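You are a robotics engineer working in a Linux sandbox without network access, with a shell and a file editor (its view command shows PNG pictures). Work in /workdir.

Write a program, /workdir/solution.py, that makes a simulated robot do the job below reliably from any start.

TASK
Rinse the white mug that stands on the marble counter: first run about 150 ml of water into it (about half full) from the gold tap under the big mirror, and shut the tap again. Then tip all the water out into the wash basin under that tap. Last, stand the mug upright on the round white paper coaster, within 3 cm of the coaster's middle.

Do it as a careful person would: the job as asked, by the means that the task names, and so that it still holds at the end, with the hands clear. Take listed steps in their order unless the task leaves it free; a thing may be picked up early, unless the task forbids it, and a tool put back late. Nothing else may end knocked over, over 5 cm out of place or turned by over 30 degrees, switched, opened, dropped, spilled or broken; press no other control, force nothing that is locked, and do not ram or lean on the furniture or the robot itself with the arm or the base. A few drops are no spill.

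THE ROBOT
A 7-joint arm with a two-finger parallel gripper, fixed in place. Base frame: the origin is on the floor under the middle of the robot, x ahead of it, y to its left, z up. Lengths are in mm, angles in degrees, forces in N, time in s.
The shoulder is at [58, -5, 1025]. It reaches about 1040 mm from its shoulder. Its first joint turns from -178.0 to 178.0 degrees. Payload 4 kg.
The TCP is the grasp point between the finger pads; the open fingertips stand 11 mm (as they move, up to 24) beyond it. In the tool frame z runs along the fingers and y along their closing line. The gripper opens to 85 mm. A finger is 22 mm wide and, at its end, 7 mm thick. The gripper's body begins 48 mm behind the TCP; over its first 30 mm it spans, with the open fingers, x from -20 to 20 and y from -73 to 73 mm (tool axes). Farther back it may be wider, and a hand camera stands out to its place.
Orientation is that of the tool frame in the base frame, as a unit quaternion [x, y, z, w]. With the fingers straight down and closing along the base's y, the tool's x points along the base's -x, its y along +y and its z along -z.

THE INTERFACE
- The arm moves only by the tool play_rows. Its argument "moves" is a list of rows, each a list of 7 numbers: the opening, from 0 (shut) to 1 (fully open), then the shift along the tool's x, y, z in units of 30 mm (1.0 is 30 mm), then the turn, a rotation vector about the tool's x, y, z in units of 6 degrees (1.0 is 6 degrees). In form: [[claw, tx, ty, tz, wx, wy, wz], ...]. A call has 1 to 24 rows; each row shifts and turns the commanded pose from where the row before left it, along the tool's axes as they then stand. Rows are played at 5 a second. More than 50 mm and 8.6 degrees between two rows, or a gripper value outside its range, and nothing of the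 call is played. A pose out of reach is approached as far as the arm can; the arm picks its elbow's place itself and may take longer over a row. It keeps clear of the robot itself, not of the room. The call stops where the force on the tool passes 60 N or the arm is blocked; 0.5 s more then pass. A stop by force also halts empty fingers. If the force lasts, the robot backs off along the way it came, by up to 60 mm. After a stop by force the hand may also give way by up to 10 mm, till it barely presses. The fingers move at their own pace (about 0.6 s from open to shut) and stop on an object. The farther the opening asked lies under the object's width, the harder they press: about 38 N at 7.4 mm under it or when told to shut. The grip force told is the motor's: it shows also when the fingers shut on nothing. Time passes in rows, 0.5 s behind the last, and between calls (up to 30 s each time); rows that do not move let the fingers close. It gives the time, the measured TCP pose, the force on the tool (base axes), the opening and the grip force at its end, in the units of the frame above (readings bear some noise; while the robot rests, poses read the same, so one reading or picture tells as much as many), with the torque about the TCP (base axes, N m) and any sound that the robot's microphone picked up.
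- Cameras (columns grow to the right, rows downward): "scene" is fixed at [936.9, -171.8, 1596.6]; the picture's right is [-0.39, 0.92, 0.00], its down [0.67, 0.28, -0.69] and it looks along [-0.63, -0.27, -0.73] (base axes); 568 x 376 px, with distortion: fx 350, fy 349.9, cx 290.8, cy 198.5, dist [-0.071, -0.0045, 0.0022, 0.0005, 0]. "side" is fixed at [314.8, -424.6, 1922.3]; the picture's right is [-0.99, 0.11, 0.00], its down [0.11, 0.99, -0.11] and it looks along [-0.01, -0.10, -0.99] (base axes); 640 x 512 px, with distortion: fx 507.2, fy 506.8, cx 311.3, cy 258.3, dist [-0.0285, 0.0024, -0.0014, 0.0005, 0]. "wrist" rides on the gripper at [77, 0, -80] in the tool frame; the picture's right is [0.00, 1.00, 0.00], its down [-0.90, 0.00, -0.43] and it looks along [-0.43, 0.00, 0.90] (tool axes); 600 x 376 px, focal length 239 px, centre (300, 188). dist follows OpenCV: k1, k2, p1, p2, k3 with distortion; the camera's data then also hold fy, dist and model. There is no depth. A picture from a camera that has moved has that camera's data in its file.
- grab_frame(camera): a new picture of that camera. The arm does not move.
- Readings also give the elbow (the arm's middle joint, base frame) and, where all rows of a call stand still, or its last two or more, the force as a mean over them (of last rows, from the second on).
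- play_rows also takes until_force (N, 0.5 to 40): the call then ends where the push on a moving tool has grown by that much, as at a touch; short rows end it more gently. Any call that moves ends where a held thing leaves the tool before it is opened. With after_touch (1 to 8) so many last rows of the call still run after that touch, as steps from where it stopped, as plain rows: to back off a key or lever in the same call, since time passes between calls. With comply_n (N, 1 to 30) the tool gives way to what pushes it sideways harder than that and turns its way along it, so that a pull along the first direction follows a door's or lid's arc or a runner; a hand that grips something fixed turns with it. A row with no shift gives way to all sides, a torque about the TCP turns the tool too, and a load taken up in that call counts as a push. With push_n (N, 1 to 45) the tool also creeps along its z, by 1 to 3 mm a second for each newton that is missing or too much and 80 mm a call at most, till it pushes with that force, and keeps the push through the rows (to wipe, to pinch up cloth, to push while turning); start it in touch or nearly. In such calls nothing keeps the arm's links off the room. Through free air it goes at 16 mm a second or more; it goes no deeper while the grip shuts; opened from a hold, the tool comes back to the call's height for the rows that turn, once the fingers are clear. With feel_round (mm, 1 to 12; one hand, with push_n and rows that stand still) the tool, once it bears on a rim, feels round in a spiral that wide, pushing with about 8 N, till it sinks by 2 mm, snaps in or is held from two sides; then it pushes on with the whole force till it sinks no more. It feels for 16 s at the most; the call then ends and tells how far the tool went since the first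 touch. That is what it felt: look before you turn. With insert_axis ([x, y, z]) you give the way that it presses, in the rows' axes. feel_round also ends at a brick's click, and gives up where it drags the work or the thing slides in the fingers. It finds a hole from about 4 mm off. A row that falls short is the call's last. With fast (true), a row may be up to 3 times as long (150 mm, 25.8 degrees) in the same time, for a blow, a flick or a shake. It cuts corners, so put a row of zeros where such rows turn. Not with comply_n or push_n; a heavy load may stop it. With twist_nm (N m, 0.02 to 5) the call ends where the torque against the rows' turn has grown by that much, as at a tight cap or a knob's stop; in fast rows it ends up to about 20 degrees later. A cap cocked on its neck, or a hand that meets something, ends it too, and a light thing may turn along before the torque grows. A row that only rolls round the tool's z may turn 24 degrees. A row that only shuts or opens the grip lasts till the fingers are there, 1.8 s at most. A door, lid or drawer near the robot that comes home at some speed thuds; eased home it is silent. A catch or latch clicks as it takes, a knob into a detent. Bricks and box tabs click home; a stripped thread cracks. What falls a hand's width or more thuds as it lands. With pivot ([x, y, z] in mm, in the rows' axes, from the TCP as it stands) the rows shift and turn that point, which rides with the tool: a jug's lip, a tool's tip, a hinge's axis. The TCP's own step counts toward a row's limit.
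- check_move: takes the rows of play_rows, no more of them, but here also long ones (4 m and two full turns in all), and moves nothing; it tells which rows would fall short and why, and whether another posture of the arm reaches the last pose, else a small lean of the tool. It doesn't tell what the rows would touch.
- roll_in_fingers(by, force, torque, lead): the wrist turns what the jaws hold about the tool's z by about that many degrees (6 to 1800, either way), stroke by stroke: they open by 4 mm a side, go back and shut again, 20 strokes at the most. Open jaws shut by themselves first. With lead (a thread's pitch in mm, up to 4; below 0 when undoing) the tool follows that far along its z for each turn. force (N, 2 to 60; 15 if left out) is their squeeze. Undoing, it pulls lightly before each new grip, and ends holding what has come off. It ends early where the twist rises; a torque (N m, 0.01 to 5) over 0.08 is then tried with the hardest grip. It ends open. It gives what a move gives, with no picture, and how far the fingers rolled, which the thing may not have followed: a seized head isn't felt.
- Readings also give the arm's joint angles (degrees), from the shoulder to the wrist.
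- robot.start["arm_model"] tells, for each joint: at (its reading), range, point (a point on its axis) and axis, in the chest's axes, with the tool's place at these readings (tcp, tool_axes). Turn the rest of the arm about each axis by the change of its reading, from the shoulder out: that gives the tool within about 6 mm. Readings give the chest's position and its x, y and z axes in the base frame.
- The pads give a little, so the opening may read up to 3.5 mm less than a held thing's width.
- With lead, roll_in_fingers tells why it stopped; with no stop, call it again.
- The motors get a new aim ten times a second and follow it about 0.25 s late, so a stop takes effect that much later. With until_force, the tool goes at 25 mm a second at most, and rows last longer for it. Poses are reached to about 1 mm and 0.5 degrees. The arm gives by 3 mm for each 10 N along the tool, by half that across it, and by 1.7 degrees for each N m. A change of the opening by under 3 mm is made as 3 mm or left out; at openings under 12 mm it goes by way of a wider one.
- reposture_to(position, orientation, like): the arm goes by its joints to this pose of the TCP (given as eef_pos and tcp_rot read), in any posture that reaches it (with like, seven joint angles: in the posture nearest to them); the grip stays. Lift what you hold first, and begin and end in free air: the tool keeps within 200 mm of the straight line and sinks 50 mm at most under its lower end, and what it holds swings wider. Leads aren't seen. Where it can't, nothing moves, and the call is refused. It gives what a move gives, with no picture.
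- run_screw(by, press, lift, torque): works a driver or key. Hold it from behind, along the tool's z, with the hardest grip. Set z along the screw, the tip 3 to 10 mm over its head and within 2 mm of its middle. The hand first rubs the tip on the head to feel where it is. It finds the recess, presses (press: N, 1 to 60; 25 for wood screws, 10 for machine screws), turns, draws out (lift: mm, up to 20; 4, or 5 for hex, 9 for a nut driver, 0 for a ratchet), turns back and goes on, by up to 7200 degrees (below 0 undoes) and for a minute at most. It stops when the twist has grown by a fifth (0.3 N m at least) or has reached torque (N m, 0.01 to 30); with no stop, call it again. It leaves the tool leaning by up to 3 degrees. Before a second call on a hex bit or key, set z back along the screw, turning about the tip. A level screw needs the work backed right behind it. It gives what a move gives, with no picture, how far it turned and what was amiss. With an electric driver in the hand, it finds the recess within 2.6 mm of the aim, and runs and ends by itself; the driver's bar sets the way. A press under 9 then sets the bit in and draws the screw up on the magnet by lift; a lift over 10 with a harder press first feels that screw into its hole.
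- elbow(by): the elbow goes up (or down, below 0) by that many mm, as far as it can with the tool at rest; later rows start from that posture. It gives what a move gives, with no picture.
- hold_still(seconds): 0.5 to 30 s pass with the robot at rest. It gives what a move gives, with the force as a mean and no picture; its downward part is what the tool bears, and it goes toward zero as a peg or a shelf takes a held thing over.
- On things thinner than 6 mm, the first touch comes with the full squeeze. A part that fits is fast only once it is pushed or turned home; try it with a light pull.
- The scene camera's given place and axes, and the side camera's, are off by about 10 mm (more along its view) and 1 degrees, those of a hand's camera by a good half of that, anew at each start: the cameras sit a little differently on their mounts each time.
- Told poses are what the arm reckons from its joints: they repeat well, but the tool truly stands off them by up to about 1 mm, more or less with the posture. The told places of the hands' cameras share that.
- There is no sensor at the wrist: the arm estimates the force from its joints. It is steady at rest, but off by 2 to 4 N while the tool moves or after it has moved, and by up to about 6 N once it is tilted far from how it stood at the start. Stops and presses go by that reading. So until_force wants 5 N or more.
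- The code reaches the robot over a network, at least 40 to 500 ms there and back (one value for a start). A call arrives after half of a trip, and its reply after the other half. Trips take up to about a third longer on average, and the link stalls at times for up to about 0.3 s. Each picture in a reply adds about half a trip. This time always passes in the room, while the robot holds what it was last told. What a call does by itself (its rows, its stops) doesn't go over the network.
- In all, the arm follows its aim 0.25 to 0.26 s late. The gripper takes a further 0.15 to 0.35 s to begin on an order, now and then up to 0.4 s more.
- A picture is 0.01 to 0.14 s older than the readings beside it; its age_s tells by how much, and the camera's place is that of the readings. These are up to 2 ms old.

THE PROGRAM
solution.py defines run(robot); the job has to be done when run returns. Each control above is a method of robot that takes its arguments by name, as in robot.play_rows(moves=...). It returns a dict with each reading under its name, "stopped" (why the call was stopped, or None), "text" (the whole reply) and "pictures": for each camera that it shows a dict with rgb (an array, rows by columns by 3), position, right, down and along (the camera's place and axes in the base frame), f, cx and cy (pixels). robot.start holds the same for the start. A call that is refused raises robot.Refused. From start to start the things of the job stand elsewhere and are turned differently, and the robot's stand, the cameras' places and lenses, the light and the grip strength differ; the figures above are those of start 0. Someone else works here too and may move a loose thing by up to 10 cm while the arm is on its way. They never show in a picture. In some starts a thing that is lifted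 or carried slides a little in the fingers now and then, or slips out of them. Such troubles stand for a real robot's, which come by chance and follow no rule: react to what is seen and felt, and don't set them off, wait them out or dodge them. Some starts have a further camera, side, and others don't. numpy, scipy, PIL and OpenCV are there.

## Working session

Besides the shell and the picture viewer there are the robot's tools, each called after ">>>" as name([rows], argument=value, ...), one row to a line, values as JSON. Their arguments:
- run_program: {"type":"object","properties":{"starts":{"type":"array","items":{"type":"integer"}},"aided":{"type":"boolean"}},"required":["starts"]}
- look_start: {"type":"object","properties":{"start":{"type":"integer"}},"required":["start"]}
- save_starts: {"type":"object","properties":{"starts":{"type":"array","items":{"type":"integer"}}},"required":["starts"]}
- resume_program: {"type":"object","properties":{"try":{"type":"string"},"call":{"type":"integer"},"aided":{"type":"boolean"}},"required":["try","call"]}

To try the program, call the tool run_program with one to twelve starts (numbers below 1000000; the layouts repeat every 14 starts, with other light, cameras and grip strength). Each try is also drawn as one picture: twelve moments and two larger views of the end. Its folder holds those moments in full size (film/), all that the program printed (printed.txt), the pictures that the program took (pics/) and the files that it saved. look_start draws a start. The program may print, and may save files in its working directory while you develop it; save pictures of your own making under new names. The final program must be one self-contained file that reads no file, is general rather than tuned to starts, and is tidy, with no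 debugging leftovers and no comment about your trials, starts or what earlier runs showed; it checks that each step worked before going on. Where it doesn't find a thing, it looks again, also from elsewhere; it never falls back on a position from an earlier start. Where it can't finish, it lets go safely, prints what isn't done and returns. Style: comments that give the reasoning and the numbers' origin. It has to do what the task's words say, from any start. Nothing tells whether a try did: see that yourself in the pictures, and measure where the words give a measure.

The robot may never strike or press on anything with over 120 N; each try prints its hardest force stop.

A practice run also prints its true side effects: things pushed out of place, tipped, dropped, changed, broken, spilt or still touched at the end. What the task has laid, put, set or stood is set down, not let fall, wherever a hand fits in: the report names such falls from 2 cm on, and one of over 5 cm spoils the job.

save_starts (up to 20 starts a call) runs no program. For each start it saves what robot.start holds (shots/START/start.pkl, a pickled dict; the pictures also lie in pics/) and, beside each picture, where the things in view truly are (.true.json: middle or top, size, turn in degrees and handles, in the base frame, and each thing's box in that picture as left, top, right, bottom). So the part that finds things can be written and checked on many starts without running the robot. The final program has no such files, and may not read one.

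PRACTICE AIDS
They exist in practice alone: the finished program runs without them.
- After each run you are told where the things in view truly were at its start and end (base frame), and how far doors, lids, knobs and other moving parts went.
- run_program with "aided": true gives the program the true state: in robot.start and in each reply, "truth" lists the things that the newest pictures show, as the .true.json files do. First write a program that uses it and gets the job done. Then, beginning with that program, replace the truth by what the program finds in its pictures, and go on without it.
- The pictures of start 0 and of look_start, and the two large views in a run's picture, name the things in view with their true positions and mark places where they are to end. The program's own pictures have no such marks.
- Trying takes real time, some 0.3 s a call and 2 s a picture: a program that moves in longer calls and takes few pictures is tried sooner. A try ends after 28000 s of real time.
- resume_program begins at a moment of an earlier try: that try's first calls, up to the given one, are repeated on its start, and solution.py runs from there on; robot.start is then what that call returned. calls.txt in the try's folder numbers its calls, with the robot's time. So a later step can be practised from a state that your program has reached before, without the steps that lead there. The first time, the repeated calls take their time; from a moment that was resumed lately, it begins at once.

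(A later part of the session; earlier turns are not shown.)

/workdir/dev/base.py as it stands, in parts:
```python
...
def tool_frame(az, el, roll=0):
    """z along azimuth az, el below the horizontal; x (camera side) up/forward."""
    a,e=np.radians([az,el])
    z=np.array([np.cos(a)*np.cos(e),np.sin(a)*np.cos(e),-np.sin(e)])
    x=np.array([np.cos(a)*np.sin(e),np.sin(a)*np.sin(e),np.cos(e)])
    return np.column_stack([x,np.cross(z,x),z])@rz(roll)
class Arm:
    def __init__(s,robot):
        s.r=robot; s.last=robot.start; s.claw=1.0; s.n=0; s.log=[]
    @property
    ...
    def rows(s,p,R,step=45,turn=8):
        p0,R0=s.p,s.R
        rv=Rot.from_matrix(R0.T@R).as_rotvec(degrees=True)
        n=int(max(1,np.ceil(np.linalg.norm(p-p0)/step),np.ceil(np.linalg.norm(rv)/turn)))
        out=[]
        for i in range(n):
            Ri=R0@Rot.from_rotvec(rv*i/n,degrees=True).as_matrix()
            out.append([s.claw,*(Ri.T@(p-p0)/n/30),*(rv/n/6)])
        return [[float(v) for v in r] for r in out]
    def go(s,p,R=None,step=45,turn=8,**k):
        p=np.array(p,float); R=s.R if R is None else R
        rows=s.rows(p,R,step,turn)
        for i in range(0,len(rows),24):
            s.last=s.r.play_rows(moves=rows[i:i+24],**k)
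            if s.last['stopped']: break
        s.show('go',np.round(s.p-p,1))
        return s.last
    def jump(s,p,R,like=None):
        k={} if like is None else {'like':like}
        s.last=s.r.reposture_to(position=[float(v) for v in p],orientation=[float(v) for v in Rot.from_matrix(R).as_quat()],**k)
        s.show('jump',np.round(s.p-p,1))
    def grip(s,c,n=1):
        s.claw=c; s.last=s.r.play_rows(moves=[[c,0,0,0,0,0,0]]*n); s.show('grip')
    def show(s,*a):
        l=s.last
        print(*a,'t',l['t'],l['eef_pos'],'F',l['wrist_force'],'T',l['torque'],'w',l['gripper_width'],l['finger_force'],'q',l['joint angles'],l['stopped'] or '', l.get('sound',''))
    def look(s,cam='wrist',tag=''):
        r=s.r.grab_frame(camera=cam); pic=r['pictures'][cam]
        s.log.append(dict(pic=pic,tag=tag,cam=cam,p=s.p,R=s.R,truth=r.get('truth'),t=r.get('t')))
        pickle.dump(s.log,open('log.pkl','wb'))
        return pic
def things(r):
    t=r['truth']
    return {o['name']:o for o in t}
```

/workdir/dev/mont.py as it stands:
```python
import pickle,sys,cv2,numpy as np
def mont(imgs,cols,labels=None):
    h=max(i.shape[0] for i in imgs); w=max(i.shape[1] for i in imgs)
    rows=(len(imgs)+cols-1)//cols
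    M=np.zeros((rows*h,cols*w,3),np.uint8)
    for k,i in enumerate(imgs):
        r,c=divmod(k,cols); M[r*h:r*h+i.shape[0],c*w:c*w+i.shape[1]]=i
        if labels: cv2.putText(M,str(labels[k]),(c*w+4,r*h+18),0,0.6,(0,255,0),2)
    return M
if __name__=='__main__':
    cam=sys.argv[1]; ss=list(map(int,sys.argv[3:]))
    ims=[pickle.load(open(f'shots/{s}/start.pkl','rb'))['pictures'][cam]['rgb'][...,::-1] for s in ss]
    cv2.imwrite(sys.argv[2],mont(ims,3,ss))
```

>>> run_program(starts=[12], aided=true)

```text
start 12: the program ran to its end; ended at 33 s after 27 calls; force stops 0; side effects: none; picture: runs/003_start12/film.png
truly, at the start (base frame, mm): mug middle [413.0, 435.0, 867.0], turned -90.0 degrees; wash basin middle [624.0, 71.0, 601.0], turned -90.0 degrees; right coaster top [597.0, 583.0, 820.0], turned 21.0 degrees
truly, at the end (base frame, mm): mug middle [413.0, 435.0, 867.0], turned -90.0 degrees; wash basin middle [624.0, 71.0, 601.0], turned -90.0 degrees; right coaster top [597.0, 583.0, 820.0], turned 21.0 degrees; wash basin stopper middle [602.0, 75.0, 679.0], turned to 90.0 degrees (shut 0.0, open 90.0); basin tap knob middle [798.0, -40.0, 879.0], turned to 0.0 degrees (shut 0.0, open 90.0); soap dish middle [775.0, 220.0, 826.0], turned -108.0 degrees; guest soap middle [784.0, 222.0, 835.0], turned -60.0 degrees
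truly, parts that move: basin tap knob turns from 0 (shut) to 90 (open) degrees: 0 at the start, 0 to 0 on the way, 0 at the end; wash basin stopper turns from 0 (shut) to 90 (open) degrees: 90 at the start, 90 to 90 on the way, 90 at the end
rn about the tool's z of", 'chest position', 'chest axes', 'truth', 'pictures'])
t: 1.0
eef_pos: [268.5, 263.0, 1179.6]
tcp_rot: [0.0, 1.0, 0.001, 0.001]
wrist_force: [0.4, -0.5, -0.2]
torque: [0.12, 0.02, -0.03]
gripper_width: 85.0
finger_force: 0.0
joint angles: [48.1, 3.3, -3.5, 78.6, 0.2, 97.9, 128.4]
elbow: [79.9, 13.8, 1445.1]
joints allow a turn about the tool's z of: [300.0, -40.0]
chest position: [-0.1, -0.0, 1024.9]
chest axes: [[1.0, 0.0, 0.0], [0.0, 1.0, 0.0], [0.0, 0.0, 1.0]]
jump [ 0.4 -0.2 -0.3] t 8.8 [374.4, 70.8, 1149.7] F [-0.1, -0.1, 0.4] T [0.14, 0.13, 0.05] w 85.0 0.0 q [-5.8, -20.6, -16.8, 109.8, -0.1, 60.4, -11.6]  
go [-1.2  0.1  0.4] t 10.0 [372.8, 71.1, 1150.4] F [1.2, 0.0, 0.7] T [0.2, 0.51, 0.01] w 85.0 0.0 q [-6.4, -33.5, -18.2, 126.6, 0.8, 36.5, -14.0]  
go [ 0.7  1.  -0.9] t 14.8 [474.7, 72.0, 1049.1] F [0.6, -1.3, 1.1] T [0.27, 0.49, 0.11] w 85.0 0.0 q [29.0, -5.7, 2.9, 145.0, 124.4, 27.6, -141.3]  
go [-0.2  0.2  0.9] t 18.9 [573.8, -38.8, 1000.9] F [1.7, -0.9, 0.1] T [0.09, 0.47, 0.09] w 85.0 0.1 q [-41.7, 18.4, -39.6, 137.0, 174.6, 31.2, -163.5]  
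go [0.5 0.3 0.2] t 21.0 [674.5, -38.7, 1000.2] F [0.7, -0.4, 1.9] T [-0.01, 0.47, -0.04] w 85.0 0.0 q [1.3, 21.9, 9.3, 103.0, 153.0, -16.8, -150.8]  
go [-1.   0.6 -0.6] t 24.2 [623.0, -78.4, 919.4] F [1.5, -0.9, 0.9] T [0.13, 0.44, 0.13] w 85.0 0.1 q [-75.7, 76.3, -74.6, 125.7, 172.6, 26.0, -95.2]  
go [ 0.2 -1.4  0.3] t 26.5 [544.2, -90.4, 900.3] F [2.4, 0.4, 0.5] T [-0.03, 0.38, 0.06] w 85.0 0.1 q [-88.6, 82.2, -70.2, 112.6, 167.3, -22.2, -69.5]  
go [ 39.2 -87.7  -0.4] t 28.6 [513.2, -16.7, 899.6] F [1.3, -0.4, 1.0] T [0.03, 0.5, 0.12] w 85.0 0.1 q [-86.4, 111.7, -86.9, 145.0, 155.7, 43.1, -48.9]  
go [ 40.  -87.6  -0.2] t 29.5 [514.0, -16.6, 899.8] F [1.6, -0.4, 1.2] T [0.02, 0.57, 0.15] w 85.0 0.0 q [-86.0, 112.8, -88.8, 144.9, 152.7, 44.4, -46.4]  
go [ -29.1 -247.6  -20.4] t 30.4 [514.9, -16.6, 899.6] F [1.6, -0.5, 1.0] T [0.05, 0.55, 0.09] w 85.0 0.0 q [-85.7, 112.8, -88.9, 144.9, 152.8, 44.7, -46.5]  
go [  40.8 -237.6 -150.5] t 31.2 [514.8, -16.6, 899.5] F [1.6, -0.4, 1.0] T [0.05, 0.57, 0.06] w 85.0 0.0 q [-85.7, 112.8, -88.9, 144.9, 152.9, 44.7, -46.5]  
go [  91.  -436.2 -199.4] t 32.1 [515.0, -15.2, 900.6] F [1.8, -1.0, 0.7] T [0.04, 0.53, 0.26] w 85.0 0.0 q [-85.3, 112.9, -89.2, 145.0, 152.9, 45.2, -46.8]  
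go [ 141.5 -482.8 -198.1] t 33.0 [515.5, -11.8, 901.9] F [1.3, -1.0, 0.3] T [0.11, 0.42, 0.2] w 85.0 0.0 q [-84.6, 111.2, -88.9, 144.9, 153.1, 44.7, -48.5]
```

```bash
cd /workdir; ls runs/003_start12 runs/003_start12/pics | head -70 | tr '\n' ' '; head -c 1500 runs/003_start12/printed.txt; python3 -c "
import pickle,cv2,sys
sys.path.insert(0,'dev')
from mont import mont
L=pickle.load(open('runs/003_start12/log.pkl','rb'))
cv2.imwrite('view/a.png',mont([l['pic']['rgb'][...,::-1] for l in L[:9]],3,list(range(9))))
"
```

```text
runs/003_start12: calls.txt film film.png log.pkl pics printed.txt solution.py  runs/003_start12/pics: 000_scene.json 000_scene.png 000_side.json 000_side.png 000_wrist.json 000_wrist.png 004_wrist.json 004_wrist.png 006_wrist.json 006_wrist.png 009_wrist.json 009_wrist.png 011_wrist.json 011_wrist.png 014_wrist.json 014_wrist.png 016_wrist.json 016_wrist.png 019_wrist.json 019_wrist.png 021_wrist.json 021_wrist.png 023_wrist.json 023_wrist.png 025_wrist.json 025_wrist.png 027_wrist.json 027_wrist.png 030_wrist.json 030_wrist.png 032_wrist.json 032_wrist.png [{'name': 'mug', 'centre': [413.0, 435.0, 867.0], 'size': [116.0, 78.0, 95.0], 'yaw': -90.0, 'tilt': 0, 'foot_top_z': [820.0, 915.0], 'handles': [[413.0, 381.0, 875.0]]}, {'name': 'wash basin', 'centre': [624.0, 71.0, 601.0], 'size': [556.0, 559.0, 398.0], 'yaw': -90.0, 'tilt': 0, 'foot_top_z': [402.0, 800.0]}, {'name': 'right coaster', 'top': [597.0, 583.0, 820.0], 'size': [96.0, 96.0], 'yaw': 21.0}]
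go [-0.3 -0.4 -0.2] t 1.0 [268.5, 263.0, 1179.6] F [0.4, -0.5, -0.2] T [0.12, 0.02, -0.03] w 85.0 0.0 q [48.1, 3.3, -3.5, 78.6, 0.2, 97.9, 128.4]  
dict_keys(['stopped', 'text', 't', 'eef_pos', 'tcp_rot', 'wrist_force', 'torque', 'gripper_width', 'finger_force', 'joint angles', 'elbow', "joints allow a turn about the tool's z of", 'chest position', 'chest axes', 'truth', 'pictures'])
t: 1.0
eef_pos: [268.5, 263.0, 1179.6]
tcp_rot: [0.0, 1.0, 0.001, 0.001]
wrist_force: [0.4, -0.5, -0.2]
torque: [0.12, 0.02, -0.03]
gripper_width: 85.0
finger_force: 0.0
joint angles: [48.1, 3.3, -3.5, 78.6, 0.2, 97.9, 128.4]
elbow: [79.9, 13.8, 1445.1]
joints allow a turn about the tool's z of: [300.0, -40.0]
chest position: [-0.1, -0.0, 1024.9]
chest axes: [[1.0, 0.0, 0.0], [0.0, 1.0, 0.0], [0.0, 0.0, 1.0]]
jump [ 0.4 -0.2 -0.3] t 8.8 [374.4, 70.8, 1149.7] F [-0.1, -0.1, 0.4] T [0.14, 0.13, 0.05] w 85.0 0.0 q [-5.8, -20.6, -16.8, 109.8, -0.1, 60.4, -11.6]  
go [-1.2  0.1  0.4] t 10.0 [372.8, 71.1, 1150.4] F [1.2, 0.0, 0.7] T [0.2, 0.51, 0.01] w 85.0 0.0 q [-6.4, -33.5, -18.2, 126.6, 0.8, 36.5, -14
```

View /workdir/view/a.png

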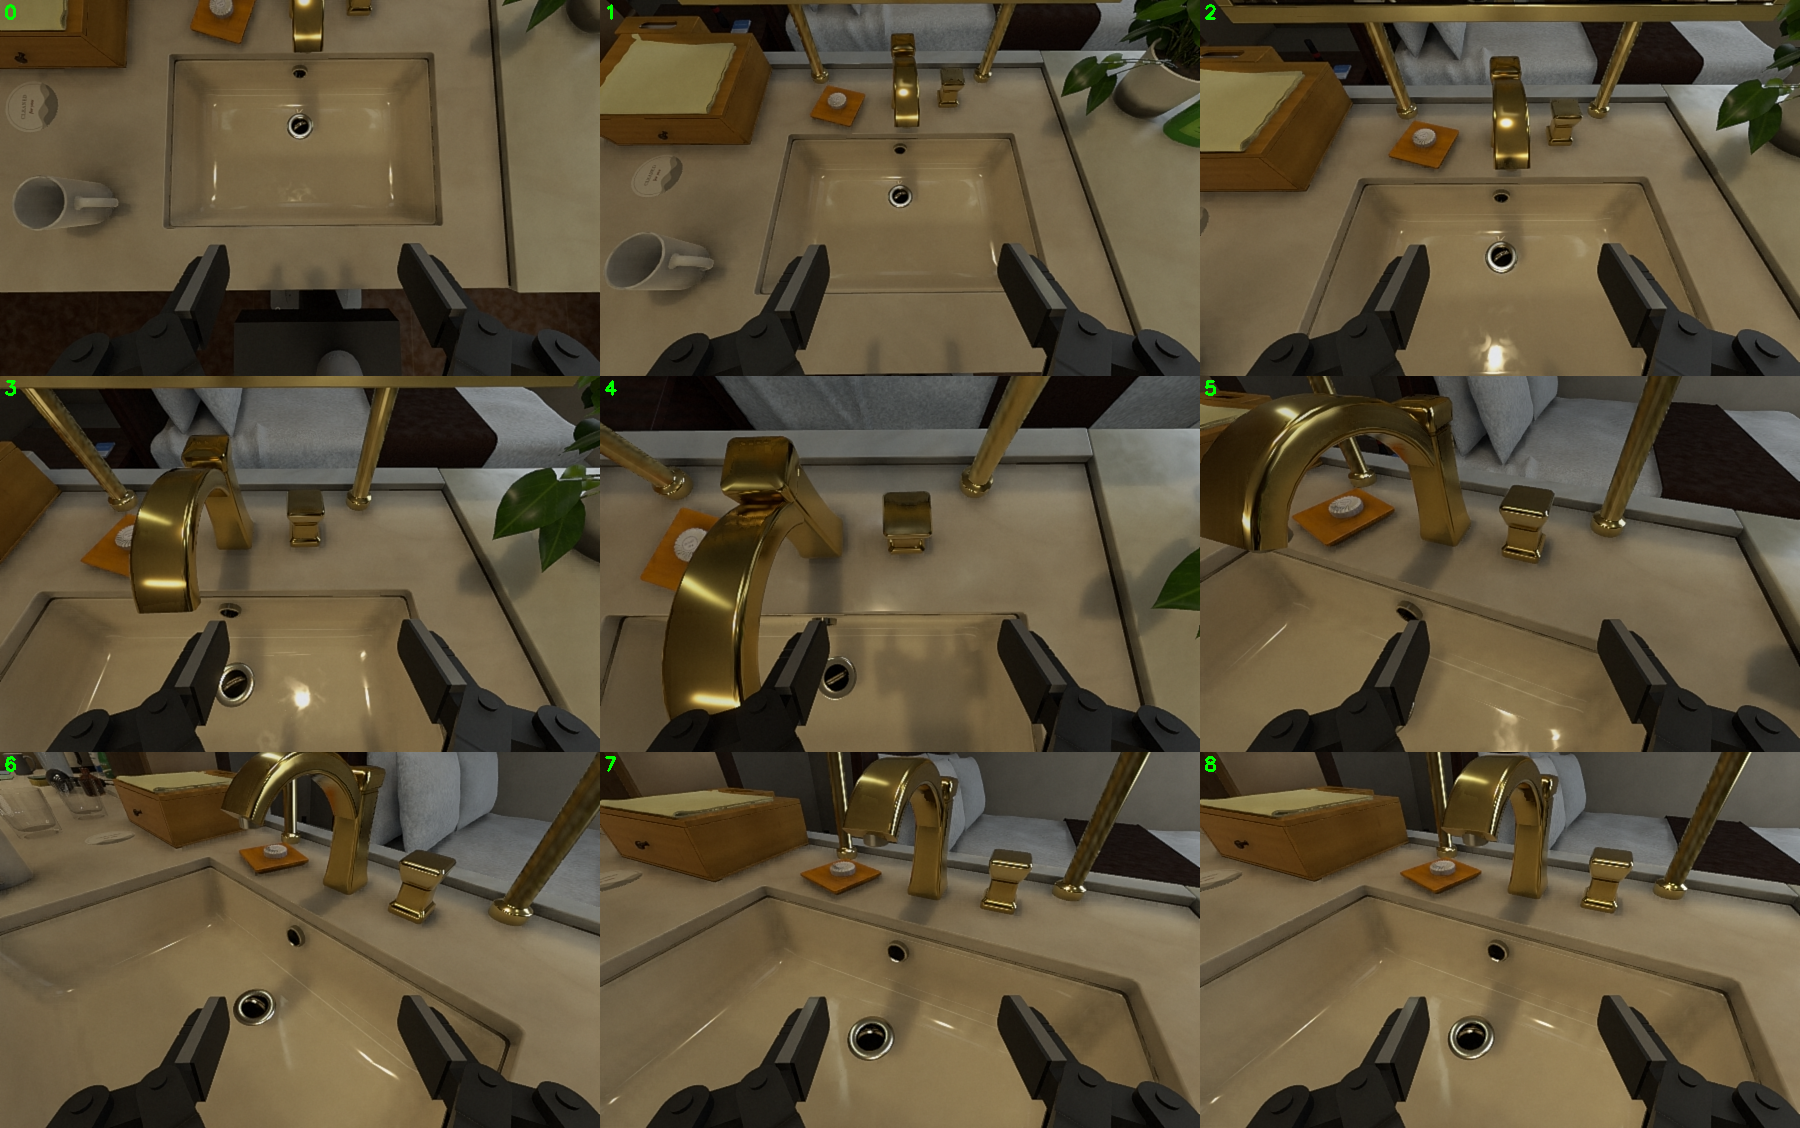

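```bash
cd /workdir; cat > dev/geo.py <<'E'
import numpy as np, pickle, cv2
from scipy.spatial.transform import Rotation as Rot
from scipy.optimize import least_squares
def rz(d): return Rot.from_euler('z',d,degrees=True).as_matrix()
def proj(pic,P):
    P=np.asarray(P,float); d=P-pic['position']
    x=d@pic['right']; y=d@pic['down']; z=d@pic['along']
    x=x/z;y=y/z
    if 'dist' in pic:
        k1,k2,p1,p2,k3=pic['dist']; r=x*x+y*y; g=1+k1*r+k2*r*r+k3*r**3
        x,y=x*g+2*p1*x*y+p2*(r+2*x*x), y*g+p1*(r+2*y*y)+2*p2*x*y
    return np.stack([pic['cx']+pic['f']*x,pic['cy']+pic.get('fy',pic['f'])*y],-1)
def tri(obs):
    A=np.zeros((3,3));b=np.zeros(3)
    for pic,(u,v) in obs:
        d=pic['along']+pic['right']*(u-pic['cx'])/pic['f']+pic['down']*(v-pic['cy'])/pic['f']; d/=np.linalg.norm(d)
        M=np.eye(3)-np.outer(d,d);A+=M;b+=M@pic['position']
    P=np.linalg.solve(A,b)
    return P,[np.round(proj(p,P)-uv,1).tolist() for p,uv in obs]
def crop(pic,u0,v0,u1,v1,k=4,gain=1.0):
    im=pic['rgb'][v0:v1,u0:u1,::-1]
    im=cv2.resize(im,None,fx=k,fy=k,interpolation=cv2.INTER_CUBIC); im=np.clip(im*gain,0,255).astype(np.uint8)
    for u in range((u0+19)//20*20,u1,20):
        x=int((u-u0+.5)*k); cv2.line(im,(x,0),(x,8),(0,255,0)); cv2.putText(im,str(u),(x-12,20),0,.4,(0,255,0))
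    for v in range((v0+19)//20*20,v1,20):
        y=int((v-v0+.5)*k); cv2.line(im,(0,y),(8,y),(0,255,0)); cv2.putText(im,str(v),(10,y+4),0,.4,(0,255,0))
    return im
E
python3 -c "
import sys; sys.path.insert(0,'dev')
from geo import *
L=[l['pic'] for l in pickle.load(open('runs/003_start12/log.pkl','rb'))]
o=np.array([624,71,0]);B=rz(-90)
pts={'BL':{0:(171,54),1:(189,135),2:(161,178),3:(37,216),6:(212,107),7:(164,135)},
'BR':{0:(435,54),1:(414,133),2:(449,177),3:(412,214),6:(522,276),7:(530,227)},
'FL':{0:(163,227),1:(154,293)},
'drain':{0:(300,126),1:(300,196),2:(301,258),3:(235,308),4:(237,301),6:(254,255),7:(270,287)},
'overflow':{0:(299,72),1:(300,149),2:(301,197),3:(230,235),6:(294,185),7:(296,201)},
'tipL':{0:(295,51),1:(293,126),2:(295,168),3:(137,236),6:(221,55),7:(246,80)},
'tipR':{0:(323,51),1:(319,126),2:(330,168),3:(193,236),6:(247,62),7:(287,82)},
'nozzle':{6:(245,74),7:(272,91)},
'knobtop':{1:(351,76),2:(364,109),3:(306,124),4:(307,136),5:(328,120),6:(428,109),7:(411,106)},
'kFL':{3:(288,137),4:(284,157),5:(300,129),6:(399,112),7:(388,115)},
'kFR':{3:(324,137),4:(331,157),5:(348,134),6:(439,119),7:(429,116)},
'kBR':{3:(323,111),4:(329,116),5:(354,114),6:(456,106),7:(432,100)},
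'postR':{1:(383,76),2:(401,111),3:(358,124),4:(376,111),5:(408,150),6:(512,158),7:(469,137)},
'postL':{1:(220,76),2:(206,112),3:(121,124),4:(72,111),5:(161,98),6:(291,87),7:(245,100)},
'mirrorPostR':{1:(405,3),2:(433,22),3:(385,12)},
'mirrorPostL':{1:(196,3),2:(166,22),3:(35,12)},
'coltop':{1:(303,40),2:(305,66),3:(206,70),4:(158,78),5:(228,28),6:(368,19)},
'boxFRb':{1:(152,144),2:(108,191),7:(121,128)},
'boxFRt':{1:(112,122),2:(55,154),7:(104,82)},
}
for k,v in pts.items():
    P,e=tri([(L[i],uv) for i,uv in v.items()]); print(k,np.round(B.T@(P-o),1),np.abs(e).max())
from mont import mont
cv2.imwrite('view/a.png',mont([crop(L[6],200,0,470,180,3,1.5),crop(L[7],190,0,460,180,3,1.5),crop(L[4],130,200,400,376,3,1.5),crop(L[7],150,190,420,370,3,1.5)],2))
"
```

```text
BL [-255.3   79.4  808.4] 5.0
BR [255.1  69.  824.3] 8.8
FL [-237.2 -257.4  839.5] 0.5
drain [  1.3 -22.1 676.2] 1.6
overflow [ -0.   67.3 764.3] 1.2
tipL [ -7.9  -9.6 946.2] 4.4
tipR [ 31.7 -11.4 948.4] 3.3
nozzle [ 11.4   1.1 935.9] 0.2
knobtop [114.6 175.2 886. ] 2.9
kFL [ 92.  152.7 882. ] 3.9
kFR [139.  148.3 889.3] 3.9
kBR [138.9 192.2 892.2] 1.9
postR [208.3 235.2 834.3] 3.0
postL [-201.4  246.1  826.2] 3.9
mirrorPostR [203.9 243.4 993.7] 2.8
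mirrorPostL [-204.1  246.7  992.2] 5.2
coltop [  6.3 181.9 961.6] 4.5
boxFRb [-331.7   52.1  813.7] 4.1
boxFRt [-385.6   78.5  873. ] 9.2
```

View /workdir/view/a.png

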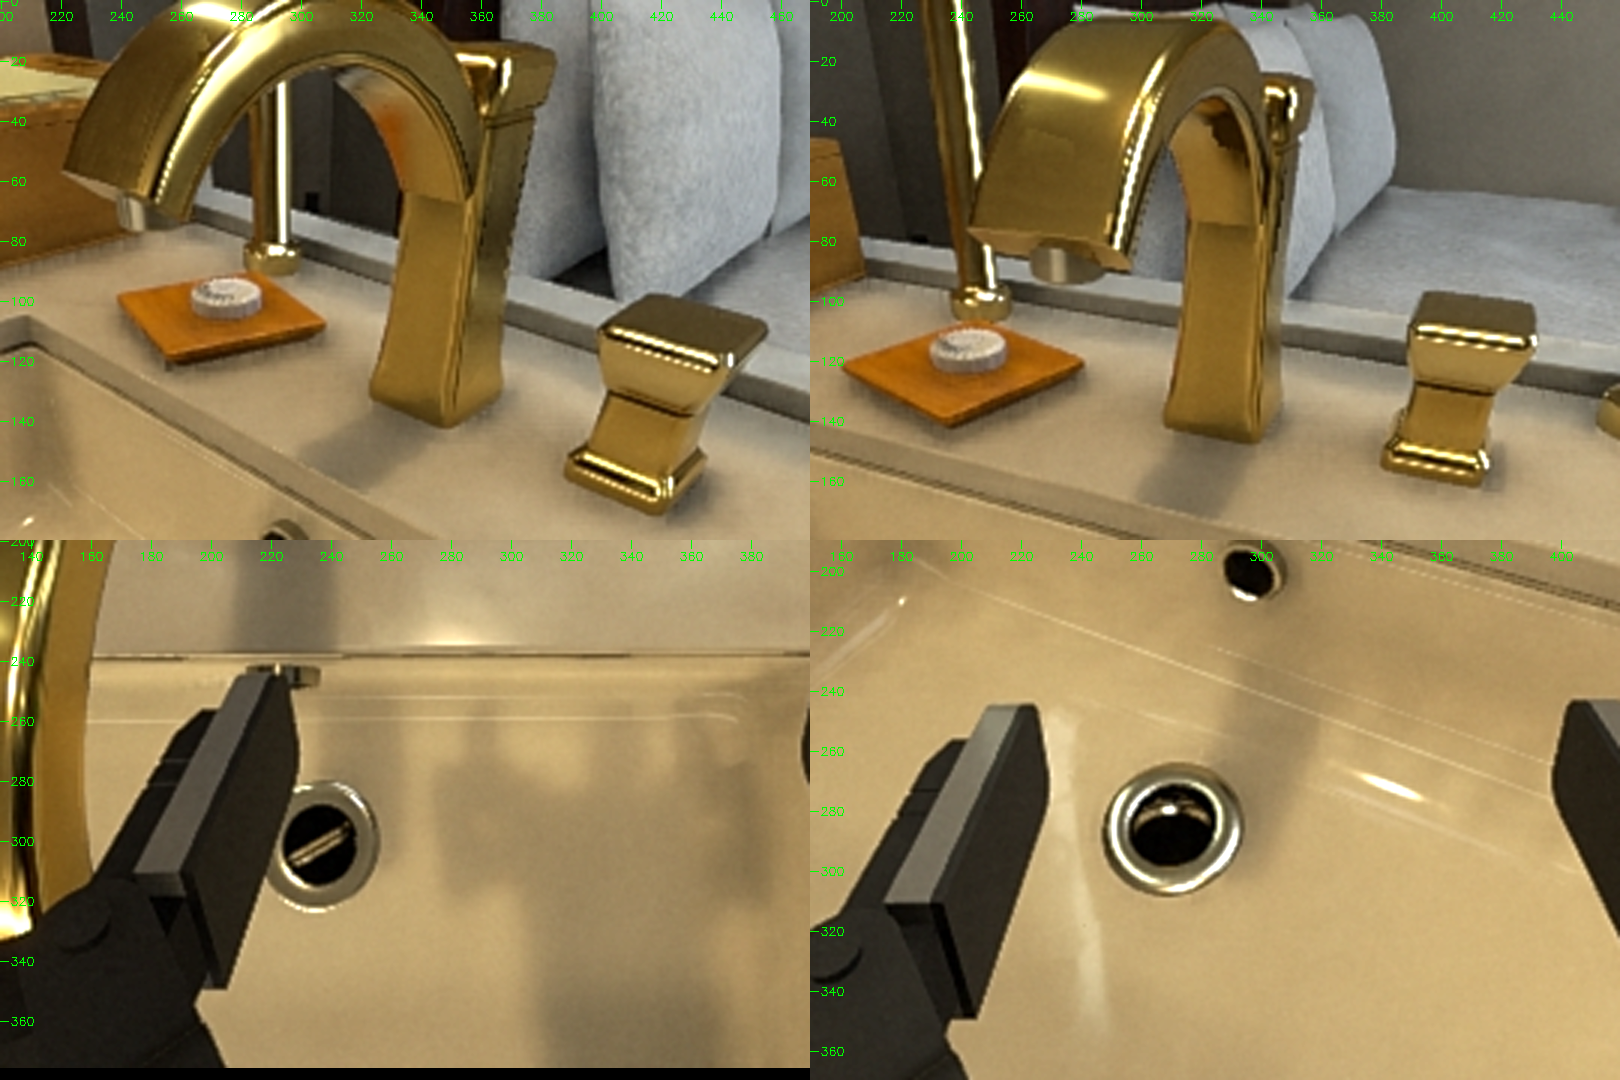

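```bash
cd /workdir; cat >> dev/base.py <<'E'
def posture(p,R):
    w=np.array(p,float)-309.5*R[:,2]-[58,-5,1025]
    a,b=420.8,314.3; d=np.linalg.norm(w)
    j4=np.degrees(np.arccos(np.clip((d*d-a*a-b*b)/(2*a*b),-1,1)))
    j1=np.degrees(np.arctan2(w[1],w[0]))
    j2=np.degrees(np.arctan2(np.hypot(w[0],w[1]),w[2])-np.arctan2(b*np.sin(np.radians(j4)),a+b*np.cos(np.radians(j4))))
    M=(rz(j1)@Rot.from_euler('y',j2+j4,degrees=True).as_matrix()).T@R@rz(180)
    u,j6,v=Rot.from_matrix(M).as_euler('ZYZ',degrees=True)
    return [float(round(x,1)) for x in (j1,j2,0,j4,-u,j6,-v)]
def setup(robot):
    A=Arm(robot); T=things(robot.start); b=T['wash basin']; yaw=b['yaw']; o=np.array([*b['centre'][:2],0]); B=rz(yaw)
    W=lambda *v:o+B@np.array(v,float)
    F=lambda az,el,roll=0:tool_frame(yaw+az,el,roll)
    return A,T,W,F
E
cat > dev/e2.py <<'E'
def run(robot):
    A,T,W,F=setup(robot)
    p,R=W(111,-100,1080),F(90,50); print(posture(p,R))
    A.jump(p,R,posture(p,R)); A.look()
    K=W(111,174,881)
    print(robot.check_move(moves=A.rows(K,R))['text'])
    A.claw=0.8
    A.go(K-100*R[:,2],R); A.look()
    A.go(K-40*R[:,2],R); A.look()
    A.go(K-3*R[:,2],R,until_force=10); A.look()
    A.grip(0.4,1); A.grip(0.4,3)
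    print(A.last['text'])
    for th in (5,10,15,20,30,45):
        R=F(90+th,50); A.go(K-3*R[:,2],R,turn=3); 
        r=robot.hold_still(seconds=1); print(r['text'][-300:])
        A.look(tag=str(th)); print(th,[ (o['name'],o.get('now')) for o in A.log[-1]['truth']]); A.look('scene'); A.look('side')
    R=F(110,50); A.go(K-3*R[:,2],R,turn=3)
    A.grip(0.8,1)
    A.go(K-120*R[:,2],R); A.look()
    A.go(W(120,-80,960),F(135,35)); A.look()
    A.go(W(100,-60,860),F(150,25)); A.look()
    A.go(W(120,-80,960),F(135,35))
    A.go(K-120*R[:,2],R)
    A.go(K-3*R[:,2],R); A.grip(0.4,3)
    R=F(84,50); A.go(K-3*R[:,2],R,turn=2,twist_nm=0.6); print(A.last['text'])
    A.look(); print([ (o['name'],o.get('now')) for o in A.log[-1]['truth']])
    A.grip(0.8,1);A.go(K-120*R[:,2],R); A.look()
E
cat dev/base.py dev/e2.py > solution.py
```

```text
(no output)
```

>>> run_program(starts=[12], aided=true)

```text
start 12: the program ran to its end; ended at 55 s after 58 calls; force stops 0; side effects: none; picture: runs/004_start12/film.png
truly, at the start (base frame, mm): mug middle [413.0, 435.0, 867.0], turned -90.0 degrees; wash basin middle [624.0, 71.0, 601.0], turned -90.0 degrees; right coaster top [597.0, 583.0, 820.0], turned 21.0 degrees
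truly, at the end (base frame, mm): mug middle [413.0, 435.0, 867.0], turned -90.0 degrees; wash basin middle [624.0, 71.0, 601.0], turned -90.0 degrees; right coaster top [597.0, 583.0, 820.0], turned 21.0 degrees; basin tap knob middle [798.0, -40.0, 879.0], turned to -0.0 degrees (shut 0.0, open 90.0); guest soap middle [784.0, 222.0, 835.0], turned -60.0 degrees; soap dish middle [775.0, 220.0, 826.0], turned -108.0 degrees; wash basin stopper middle [602.0, 75.0, 679.0], turned to 90.0 degrees (shut 0.0, open 90.0)
truly, parts that move: basin tap knob turns from 0 (shut) to 90 (open) degrees: 0 at the start, 0 to 43.5 on the way, -0 at the end; wash basin stopper turns from 0 (shut) to 90 (open) degrees: 90 at the start, 90 to 90 on the way, 90 at the end
.6, -4.5, -11.4] T [0.28, 0.38, 0.15] w 50.4 22.8 q [-25.6, 50.8, -26.0, 78.7, -7.7, 19.7, 41.5]  
grip t 38.5 [796.2, -40.6, 881.5] F [0.9, 0.4, 1.7] T [0.02, 0.43, 0.03] w 68.2 0.1 q [-25.7, 50.8, -26.1, 79.4, -7.5, 18.3, 41.8]  
go [-0.3  0.7  7.1] t 39.8 [725.2, -65.7, 980.0] F [0.2, 0.2, -0.1] T [0.03, 0.19, 0.07] w 68.2 0.1 q [-34.0, 36.4, -29.9, 87.5, -9.4, 26.0, 41.6]  
go [0.5 1.2 0.3] t 41.5 [544.5, -47.8, 960.3] F [1.4, 1.4, 1.3] T [-0.25, 0.46, 0.1] w 68.2 0.1 q [-80.3, 52.5, -71.6, 115.2, -8.2, 21.5, 80.4]  
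go [ 0.2 -0.4 -0.9] t 42.8 [564.2, -29.4, 859.1] F [0.4, 0.4, 0.5] T [0.13, 0.16, 0.11] w 68.2 0.0 q [-74.2, 79.0, -67.6, 103.2, 2.2, 31.5, 96.0]  
go [-0.2  0.9  0.8] t 44.2 [543.8, -48.1, 960.8] F [1.6, 0.3, -0.6] T [-0.01, 0.33, 0.04] w 68.2 0.0 q [-80.5, 52.9, -72.1, 115.0, -6.5, 21.8, 79.6]  
go [-0.  -1.3  1.2] t 45.8 [725.5, -67.7, 974.1] F [1.0, -0.5, 1.4] T [0.01, 0.34, 0.0] w 68.2 0.1 q [-34.7, 37.1, -30.7, 87.9, -9.1, 25.2, 42.0]  
go [-0.5 -0.2  0.4] t 47.7 [795.7, -40.9, 883.7] F [0.8, -0.5, -0.2] T [0.17, 0.3, 0.08] w 68.2 0.2 q [-24.3, 50.0, -24.4, 79.6, -6.7, 18.4, 39.1]  
grip t 49.4 [795.6, -40.9, 883.6] F [-0.2, -0.6, 0.3] T [0.45, 0.18, 0.41] w 50.8 22.9 q [-24.5, 50.1, -24.7, 79.5, -6.6, 18.5, 39.4]  
go [-0.1 -0.1 -0.1] t 52.3 [796.0, -39.9, 883.2] F [1.5, -0.7, 0.9] T [-0.12, 0.51, 0.09] w 50.8 22.8 q [-6.1, 45.1, -2.3, 85.0, -12.9, 10.1, 17.7] stopped in row 12: the torque grew by the amount asked; the commanded pose is now the measured one 
t: 52.3
eef_pos: [796.0, -39.9, 883.2]
tcp_rot: [0.939, 0.005, 0.344, -0.003]
wrist_force: [1.5, -0.7, 0.9]
torque: [-0.12, 0.51, 0.09]
gripper_width: 50.8
finger_force: 22.8
joint angles: [-6.1, 45.1, -2.3, 85.0, -12.9, 10.1, 17.7]
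elbow: [355.9, -37.0, 1322.0]
joints allow a turn about the tool's z of: [240.0, -230.0]
chest position: [-0.1, 0.1, 1024.9]
chest axes: [[1.0, 0.0001, 0.0], [-0.0001, 1.0, 0.0], [0.0, 0.0, 1.0]]
stopped in row 12: the torque grew by the amount asked; the commanded pose is now the measured one
[('mug', None), ('wash basin', None), ('right coaster', None), ('basin tap knob', -0.0), ('guest soap', None), ('soap dish', None), ('wash basin stopper', 90.0), ('potted plant', None)]
grip t 53.8 [795.9, -39.7, 883.2] F [1.0, -1.2, 0.8] T [0.14, 0.45, 0.07] w 68.2 0.1 q [-5.6, 45.1, -1.8, 85.1, -13.1, 10.0, 17.3]  
go [-0.3 -0.6 -0.1] t 55.0 [721.0, -32.5, 972.8] F [0.3, -1.0, 0.8] T [0.22, 0.31, 0.03] w 68.2 0.1 q [5.6, 29.4, 11.2, 96.0, -13.0, 15.5, 7.7]
```

```bash
cd /workdir; head -n 75 runs/004_start12/printed.txt | grep -v '^chest\|^elbow\|^joints a\|^tcp_rot\|^joint ang\|^finger\|^gripper_w\|^eef' | cut -c1-230; python3 -c "
import pickle,cv2,sys
sys.path.insert(0,'dev')
from mont import mont
L=pickle.load(open('runs/004_start12/log.pkl','rb'))
print([(i,l['cam'],l['tag']) for i,l in enumerate(L)])
idx=[0,2,3,13,19,22,23,24,20]
cv2.imwrite('view/a.png',mont([L[i]['pic']['rgb'][...,::-1] for i in idx],3,idx))
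"
```

```text
[-7.5, -2.4, 0.0, 116.5, -10.8, 26.5, 15.4]
jump [-0.3 -0.6  0.7] t 6.3 [523.7, -40.6, 1080.7] F [0.7, 0.0, 1.0] T [0.14, 0.34, -0.08] w 85.0 0.1 q [-3.3, -2.8, 5.4, 116.7, -12.1, 26.9, 17.8]  
every row is in reach
go [-0.2  0.3 -1.1] t 8.4 [733.5, -39.7, 956.5] F [0.7, -0.3, 0.5] T [0.05, 0.27, 0.06] w 68.2 0.0 q [-4.5, 32.2, 0.7, 94.3, -14.9, 14.2, 18.3]  
go [ 0.3 -0.2  1.7] t 9.5 [772.6, -40.2, 913.3] F [0.0, -0.1, 2.1] T [0.0, 0.41, 0.04] w 68.2 0.0 q [-4.3, 39.9, 0.3, 89.1, -15.2, 11.2, 18.0]  
go [-0.2  0.3 -1.5] t 11.7 [795.9, -39.7, 881.8] F [0.6, -0.4, 1.0] T [0.17, 0.47, 0.05] w 67.9 0.1 q [-4.9, 45.1, -0.7, 85.2, -15.0, 10.0, 18.6]  
grip t 12.9 [796.0, -40.1, 882.2] F [0.5, -1.9, 0.9] T [0.36, 0.28, 0.17] w 50.8 22.4 q [-5.2, 45.2, -1.0, 84.8, -14.9, 10.6, 18.9]  
grip t 14.1 [796.0, -40.1, 882.0] F [0.4, -1.9, 0.9] T [0.04, 0.41, 0.03] w 50.8 22.2 q [-5.7, 45.2, -1.7, 84.8, -14.8, 10.5, 19.3]  
t: 14.1
wrist_force: [0.4, -1.9, 0.9]
mean force: [0.49, -1.23, 0.93]
torque: [0.04, 0.41, 0.03]
go [-0.1 -0.  -1.4] t 15.8 [796.0, -40.2, 881.9] F [0.5, -1.0, -1.4] T [0.23, 0.5, 0.1] w 50.4 23.1 q [-9.4, 45.6, -6.1, 84.5, -13.4, 10.9, 23.0]  
 -2.9]
mean force: [-0.28, -1.62, -2.84]
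torque: [0.6, 0.29, 0.25]
5 [('mug', None), ('wash basin', None), ('right coaster', None), ('basin tap knob', 2.9), ('guest soap', None), ('soap dish', None), ('wash basin stopper', 90.0), ('potted plant', None)]
go [-0.1 -0.1 -1.3] t 18.9 [796.0, -40.4, 882.0] F [0.6, -2.3, -7.5] T [0.15, 0.57, -0.26] w 50.4 22.9 q [-15.3, 46.8, -13.1, 82.8, -11.2, 13.5, 29.5]  
force: [-0.46, -2.85, -6.69]
torque: [-0.12, 0.42, -0.28]
10 [('mug', None), ('wash basin', None), ('right coaster', None), ('basin tap knob', 8.8), ('guest soap', None), ('soap dish', None), ('wash basin stopper', 90.0), ('potted plant', None)]
go [-0.  -0.1 -1.1] t 21.7 [796.1, -40.6, 882.2] F [0.5, -3.7, -9.5] T [0.35, 0.56, -0.08] w 50.4 22.7 q [-20.3, 48.4, -19.2, 81.2, -9.4, 15.9, 35.3]  
n force: [-0.38, -3.34, -8.75]
torque: [0.42, 0.56, 0.36]
15 [('mug', None), ('wash basin', None), ('right coaster', None), ('basin tap knob', 14.0), ('guest soap', None), ('soap dish', None), ('wash basin stopper', 90.0), ('potted plant', None)]
go [-0.1 -0.2 -0.9] t 24.6 [796.1, -40.9, 882.4] F [-0.2, -2.3, -10.8] T [-0.13, 0.34, -0.32] w 50.4 22.9 q [-24.1, 50.0, -24.0, 79.4, -7.9, 18.6, 40.4]  
an force: [-0.24, -2.8, -10.51]
torque: [0.2, 0.46, 0.27]
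20 [('mug', None), ('wash basin', None), ('right coaster', None), ('basin tap knob', 18.6), ('guest soap', None), ('soap dish', None), ('wash basin stopper', 90.0), ('potted plant', None)]
go [-0.1 -0.3 -0.7] t 27.8 [796.2, -41.3, 882.6] F [-2.6, -2.8, -11.5] T [-0.13, 0.26, -0.2] w 50.4 23.3 q [-29.8, 54.3, -31.8, 73.4, -5.4, 27.4, 50.8]  
force: [-2.46, -2.9, -11.64]
torque: [-0.21, 0.24, -0.09]
30 [('mug', None), ('wash basin', None), ('right coaster', None), ('basin tap knob', 28.8), ('guest soap', None), ('soap dish', None), ('wash basin stopper', 90.0), ('potted plant', None)]
go [ 0.1 -0.2 -0.5] t 31.3 [796.7, -41.6, 882.8] F [-4.6, -1.6, -11.7] T [-0.32, 0.24, -0.3] w 50.4 23.3 q [-32.9, 60.9, -38.6, 61.6, -2.4, 43.2, 64.1]  
n force: [-3.74, -1.95, -11.68]
torque: [0.07, 0.56, 0.2]
[(0, 'wrist', ''), (1, 'wrist', ''), (2, 'wrist', ''), (3, 'wrist', ''), (4, 'wrist', '5'), (5, 'scene', ''), (6, 'side', ''), (7, 'wrist', '10'), (8, 'scene', ''), (9, 'side', ''), (10, 'wrist', '15'), (11, 'scene', ''), (12, 'side', ''), (13, 'wrist', '20'), (14, 'scene', ''), (15, 'side', ''), (16, 'wrist', '30'), (17, 'scene', ''), (18, 'side', ''), (19, 'wrist', '45'), (20, 'scene', ''), (21, 'side', ''), (22, 'wrist', ''), (23, 'wrist', ''), (24, 'wrist', ''), (25, 'wrist', ''), (26, 'wrist', '')]
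```

View /workdir/view/a.png

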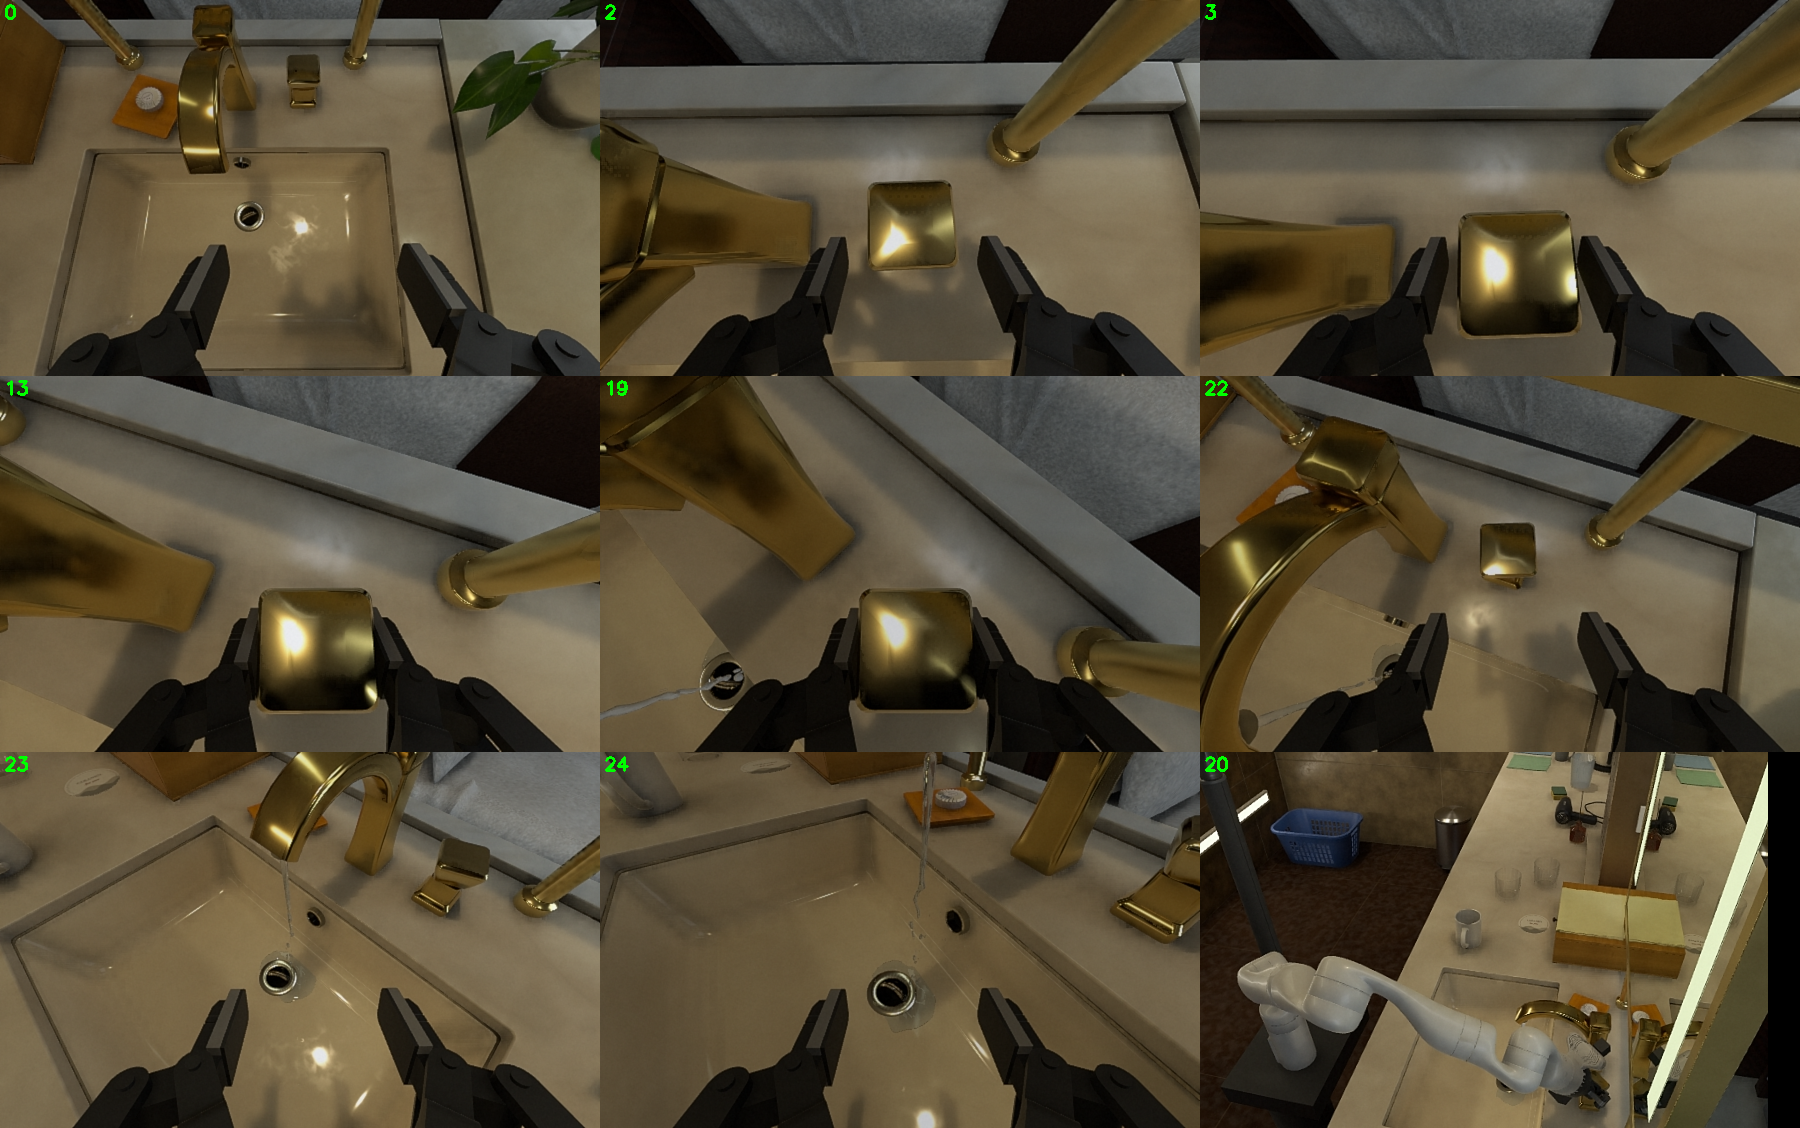

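```bash
cd /workdir; python3 - <<'E'
s=open('dev/base.py').read()
s=s.replace("s.r=robot; s.last=robot.start; s.claw=1.0; s.n=0; s.log=[]","s.r=robot; s.last=robot.start; s.claw=1.0; s.n=0; s.log=[]; s.cp,s.cR=s.p,s.R")
s=s.replace("p0,R0=s.p,s.R\n","p0,R0=s.cp,s.cR\n").replace("R=s.R if R is None else R","R=s.cR if R is None else R")
s=s.replace("        s.show('go',","        s.cp,s.cR=(s.p,s.R) if s.last['stopped'] else (p,R)\n        s.show('go',")
s=s.replace("        s.show('jump'","        s.cp,s.cR=np.array(p,float),R\n        s.show('jump'")
open('dev/base.py','w').write(s)
E
cat > dev/e3.py <<'E'
def knob(A,W,F,a,b):
    K=W(111,174,881); R=F(90+a,50); A.claw=0.8
    p=W(130,0,1080); A.jump(p,R,posture(p,R))
    A.go(K-60*R[:,2],R); A.go(K-3*R[:,2],R,step=20); A.grip(0.4,1)
    R=F(90+b,50); A.go(K-3*R[:,2],R,turn=3,**({'twist_nm':0.6} if b<0 else {}))
    A.grip(0.8,1); A.go(K-150*R[:,2],R)
def pick(A,M,R):
    A.claw=1
    p=M-80*R[:,2]+[0,0,100]; A.jump(p,R,posture(p,R)); A.look(tag='above')
    A.go(M-80*R[:,2],R); A.look(tag='pre')
    A.go(M-3*R[:,2],R,until_force=8); A.look(tag='at')
    A.grip(0.7,1); A.look(tag='gripped')
    A.go(M-3*R[:,2]+[0,0,40],step=20); A.look(tag='lifted')
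def weigh(A,n=2):
    r=A.r.hold_still(seconds=n); print('weigh',r['t'],r.get('mean force'),r['torque'],[x for x in r if x not in A.last])
def run(robot):
    A,T,W,F=setup(robot)
    knob(A,W,F,0,20)
    M=np.array([*T['mug']['centre'][:2],887.]); R=F(170,45)
    pick(A,M,R)
    print(A.log[-1]['truth'])
    A.go(W(-60,-130,930),F(150,45))
    A.go(W(40,-70,810),F(140,45)); A.look(tag='empty'); weigh(A)
    A.go(W(40,-70,810),F(140,22)); A.look(tag='tilt')
    for k in range(3):
        A.go(W(10,-3,810)); 
        for i in range(3): weigh(A,1)
        A.look(tag='in'); A.look('side')
        A.go(W(55,-45,810)); A.look(tag='out')
        A.go(A.cp,F(140,45)); weigh(A); A.look(tag='level'); print(A.log[-1]['truth'][:1])
        A.go(A.cp,F(140,22))
    A.go(W(40,-70,810),F(140,45))
    A.go(W(-60,-130,930),F(150,45))
    A.go(M-3*R[:,2]+[0,0,30],R); A.go(M-3*R[:,2]-[0,0,5],R,until_force=6); A.grip(1); A.go(M-80*R[:,2]); A.look(tag='down')
    A.go(A.cp+[0,0,100])
    knob(A,W,F,20,-5)
E
cat dev/base.py dev/e3.py > solution.py
```

```text
(no output)
```

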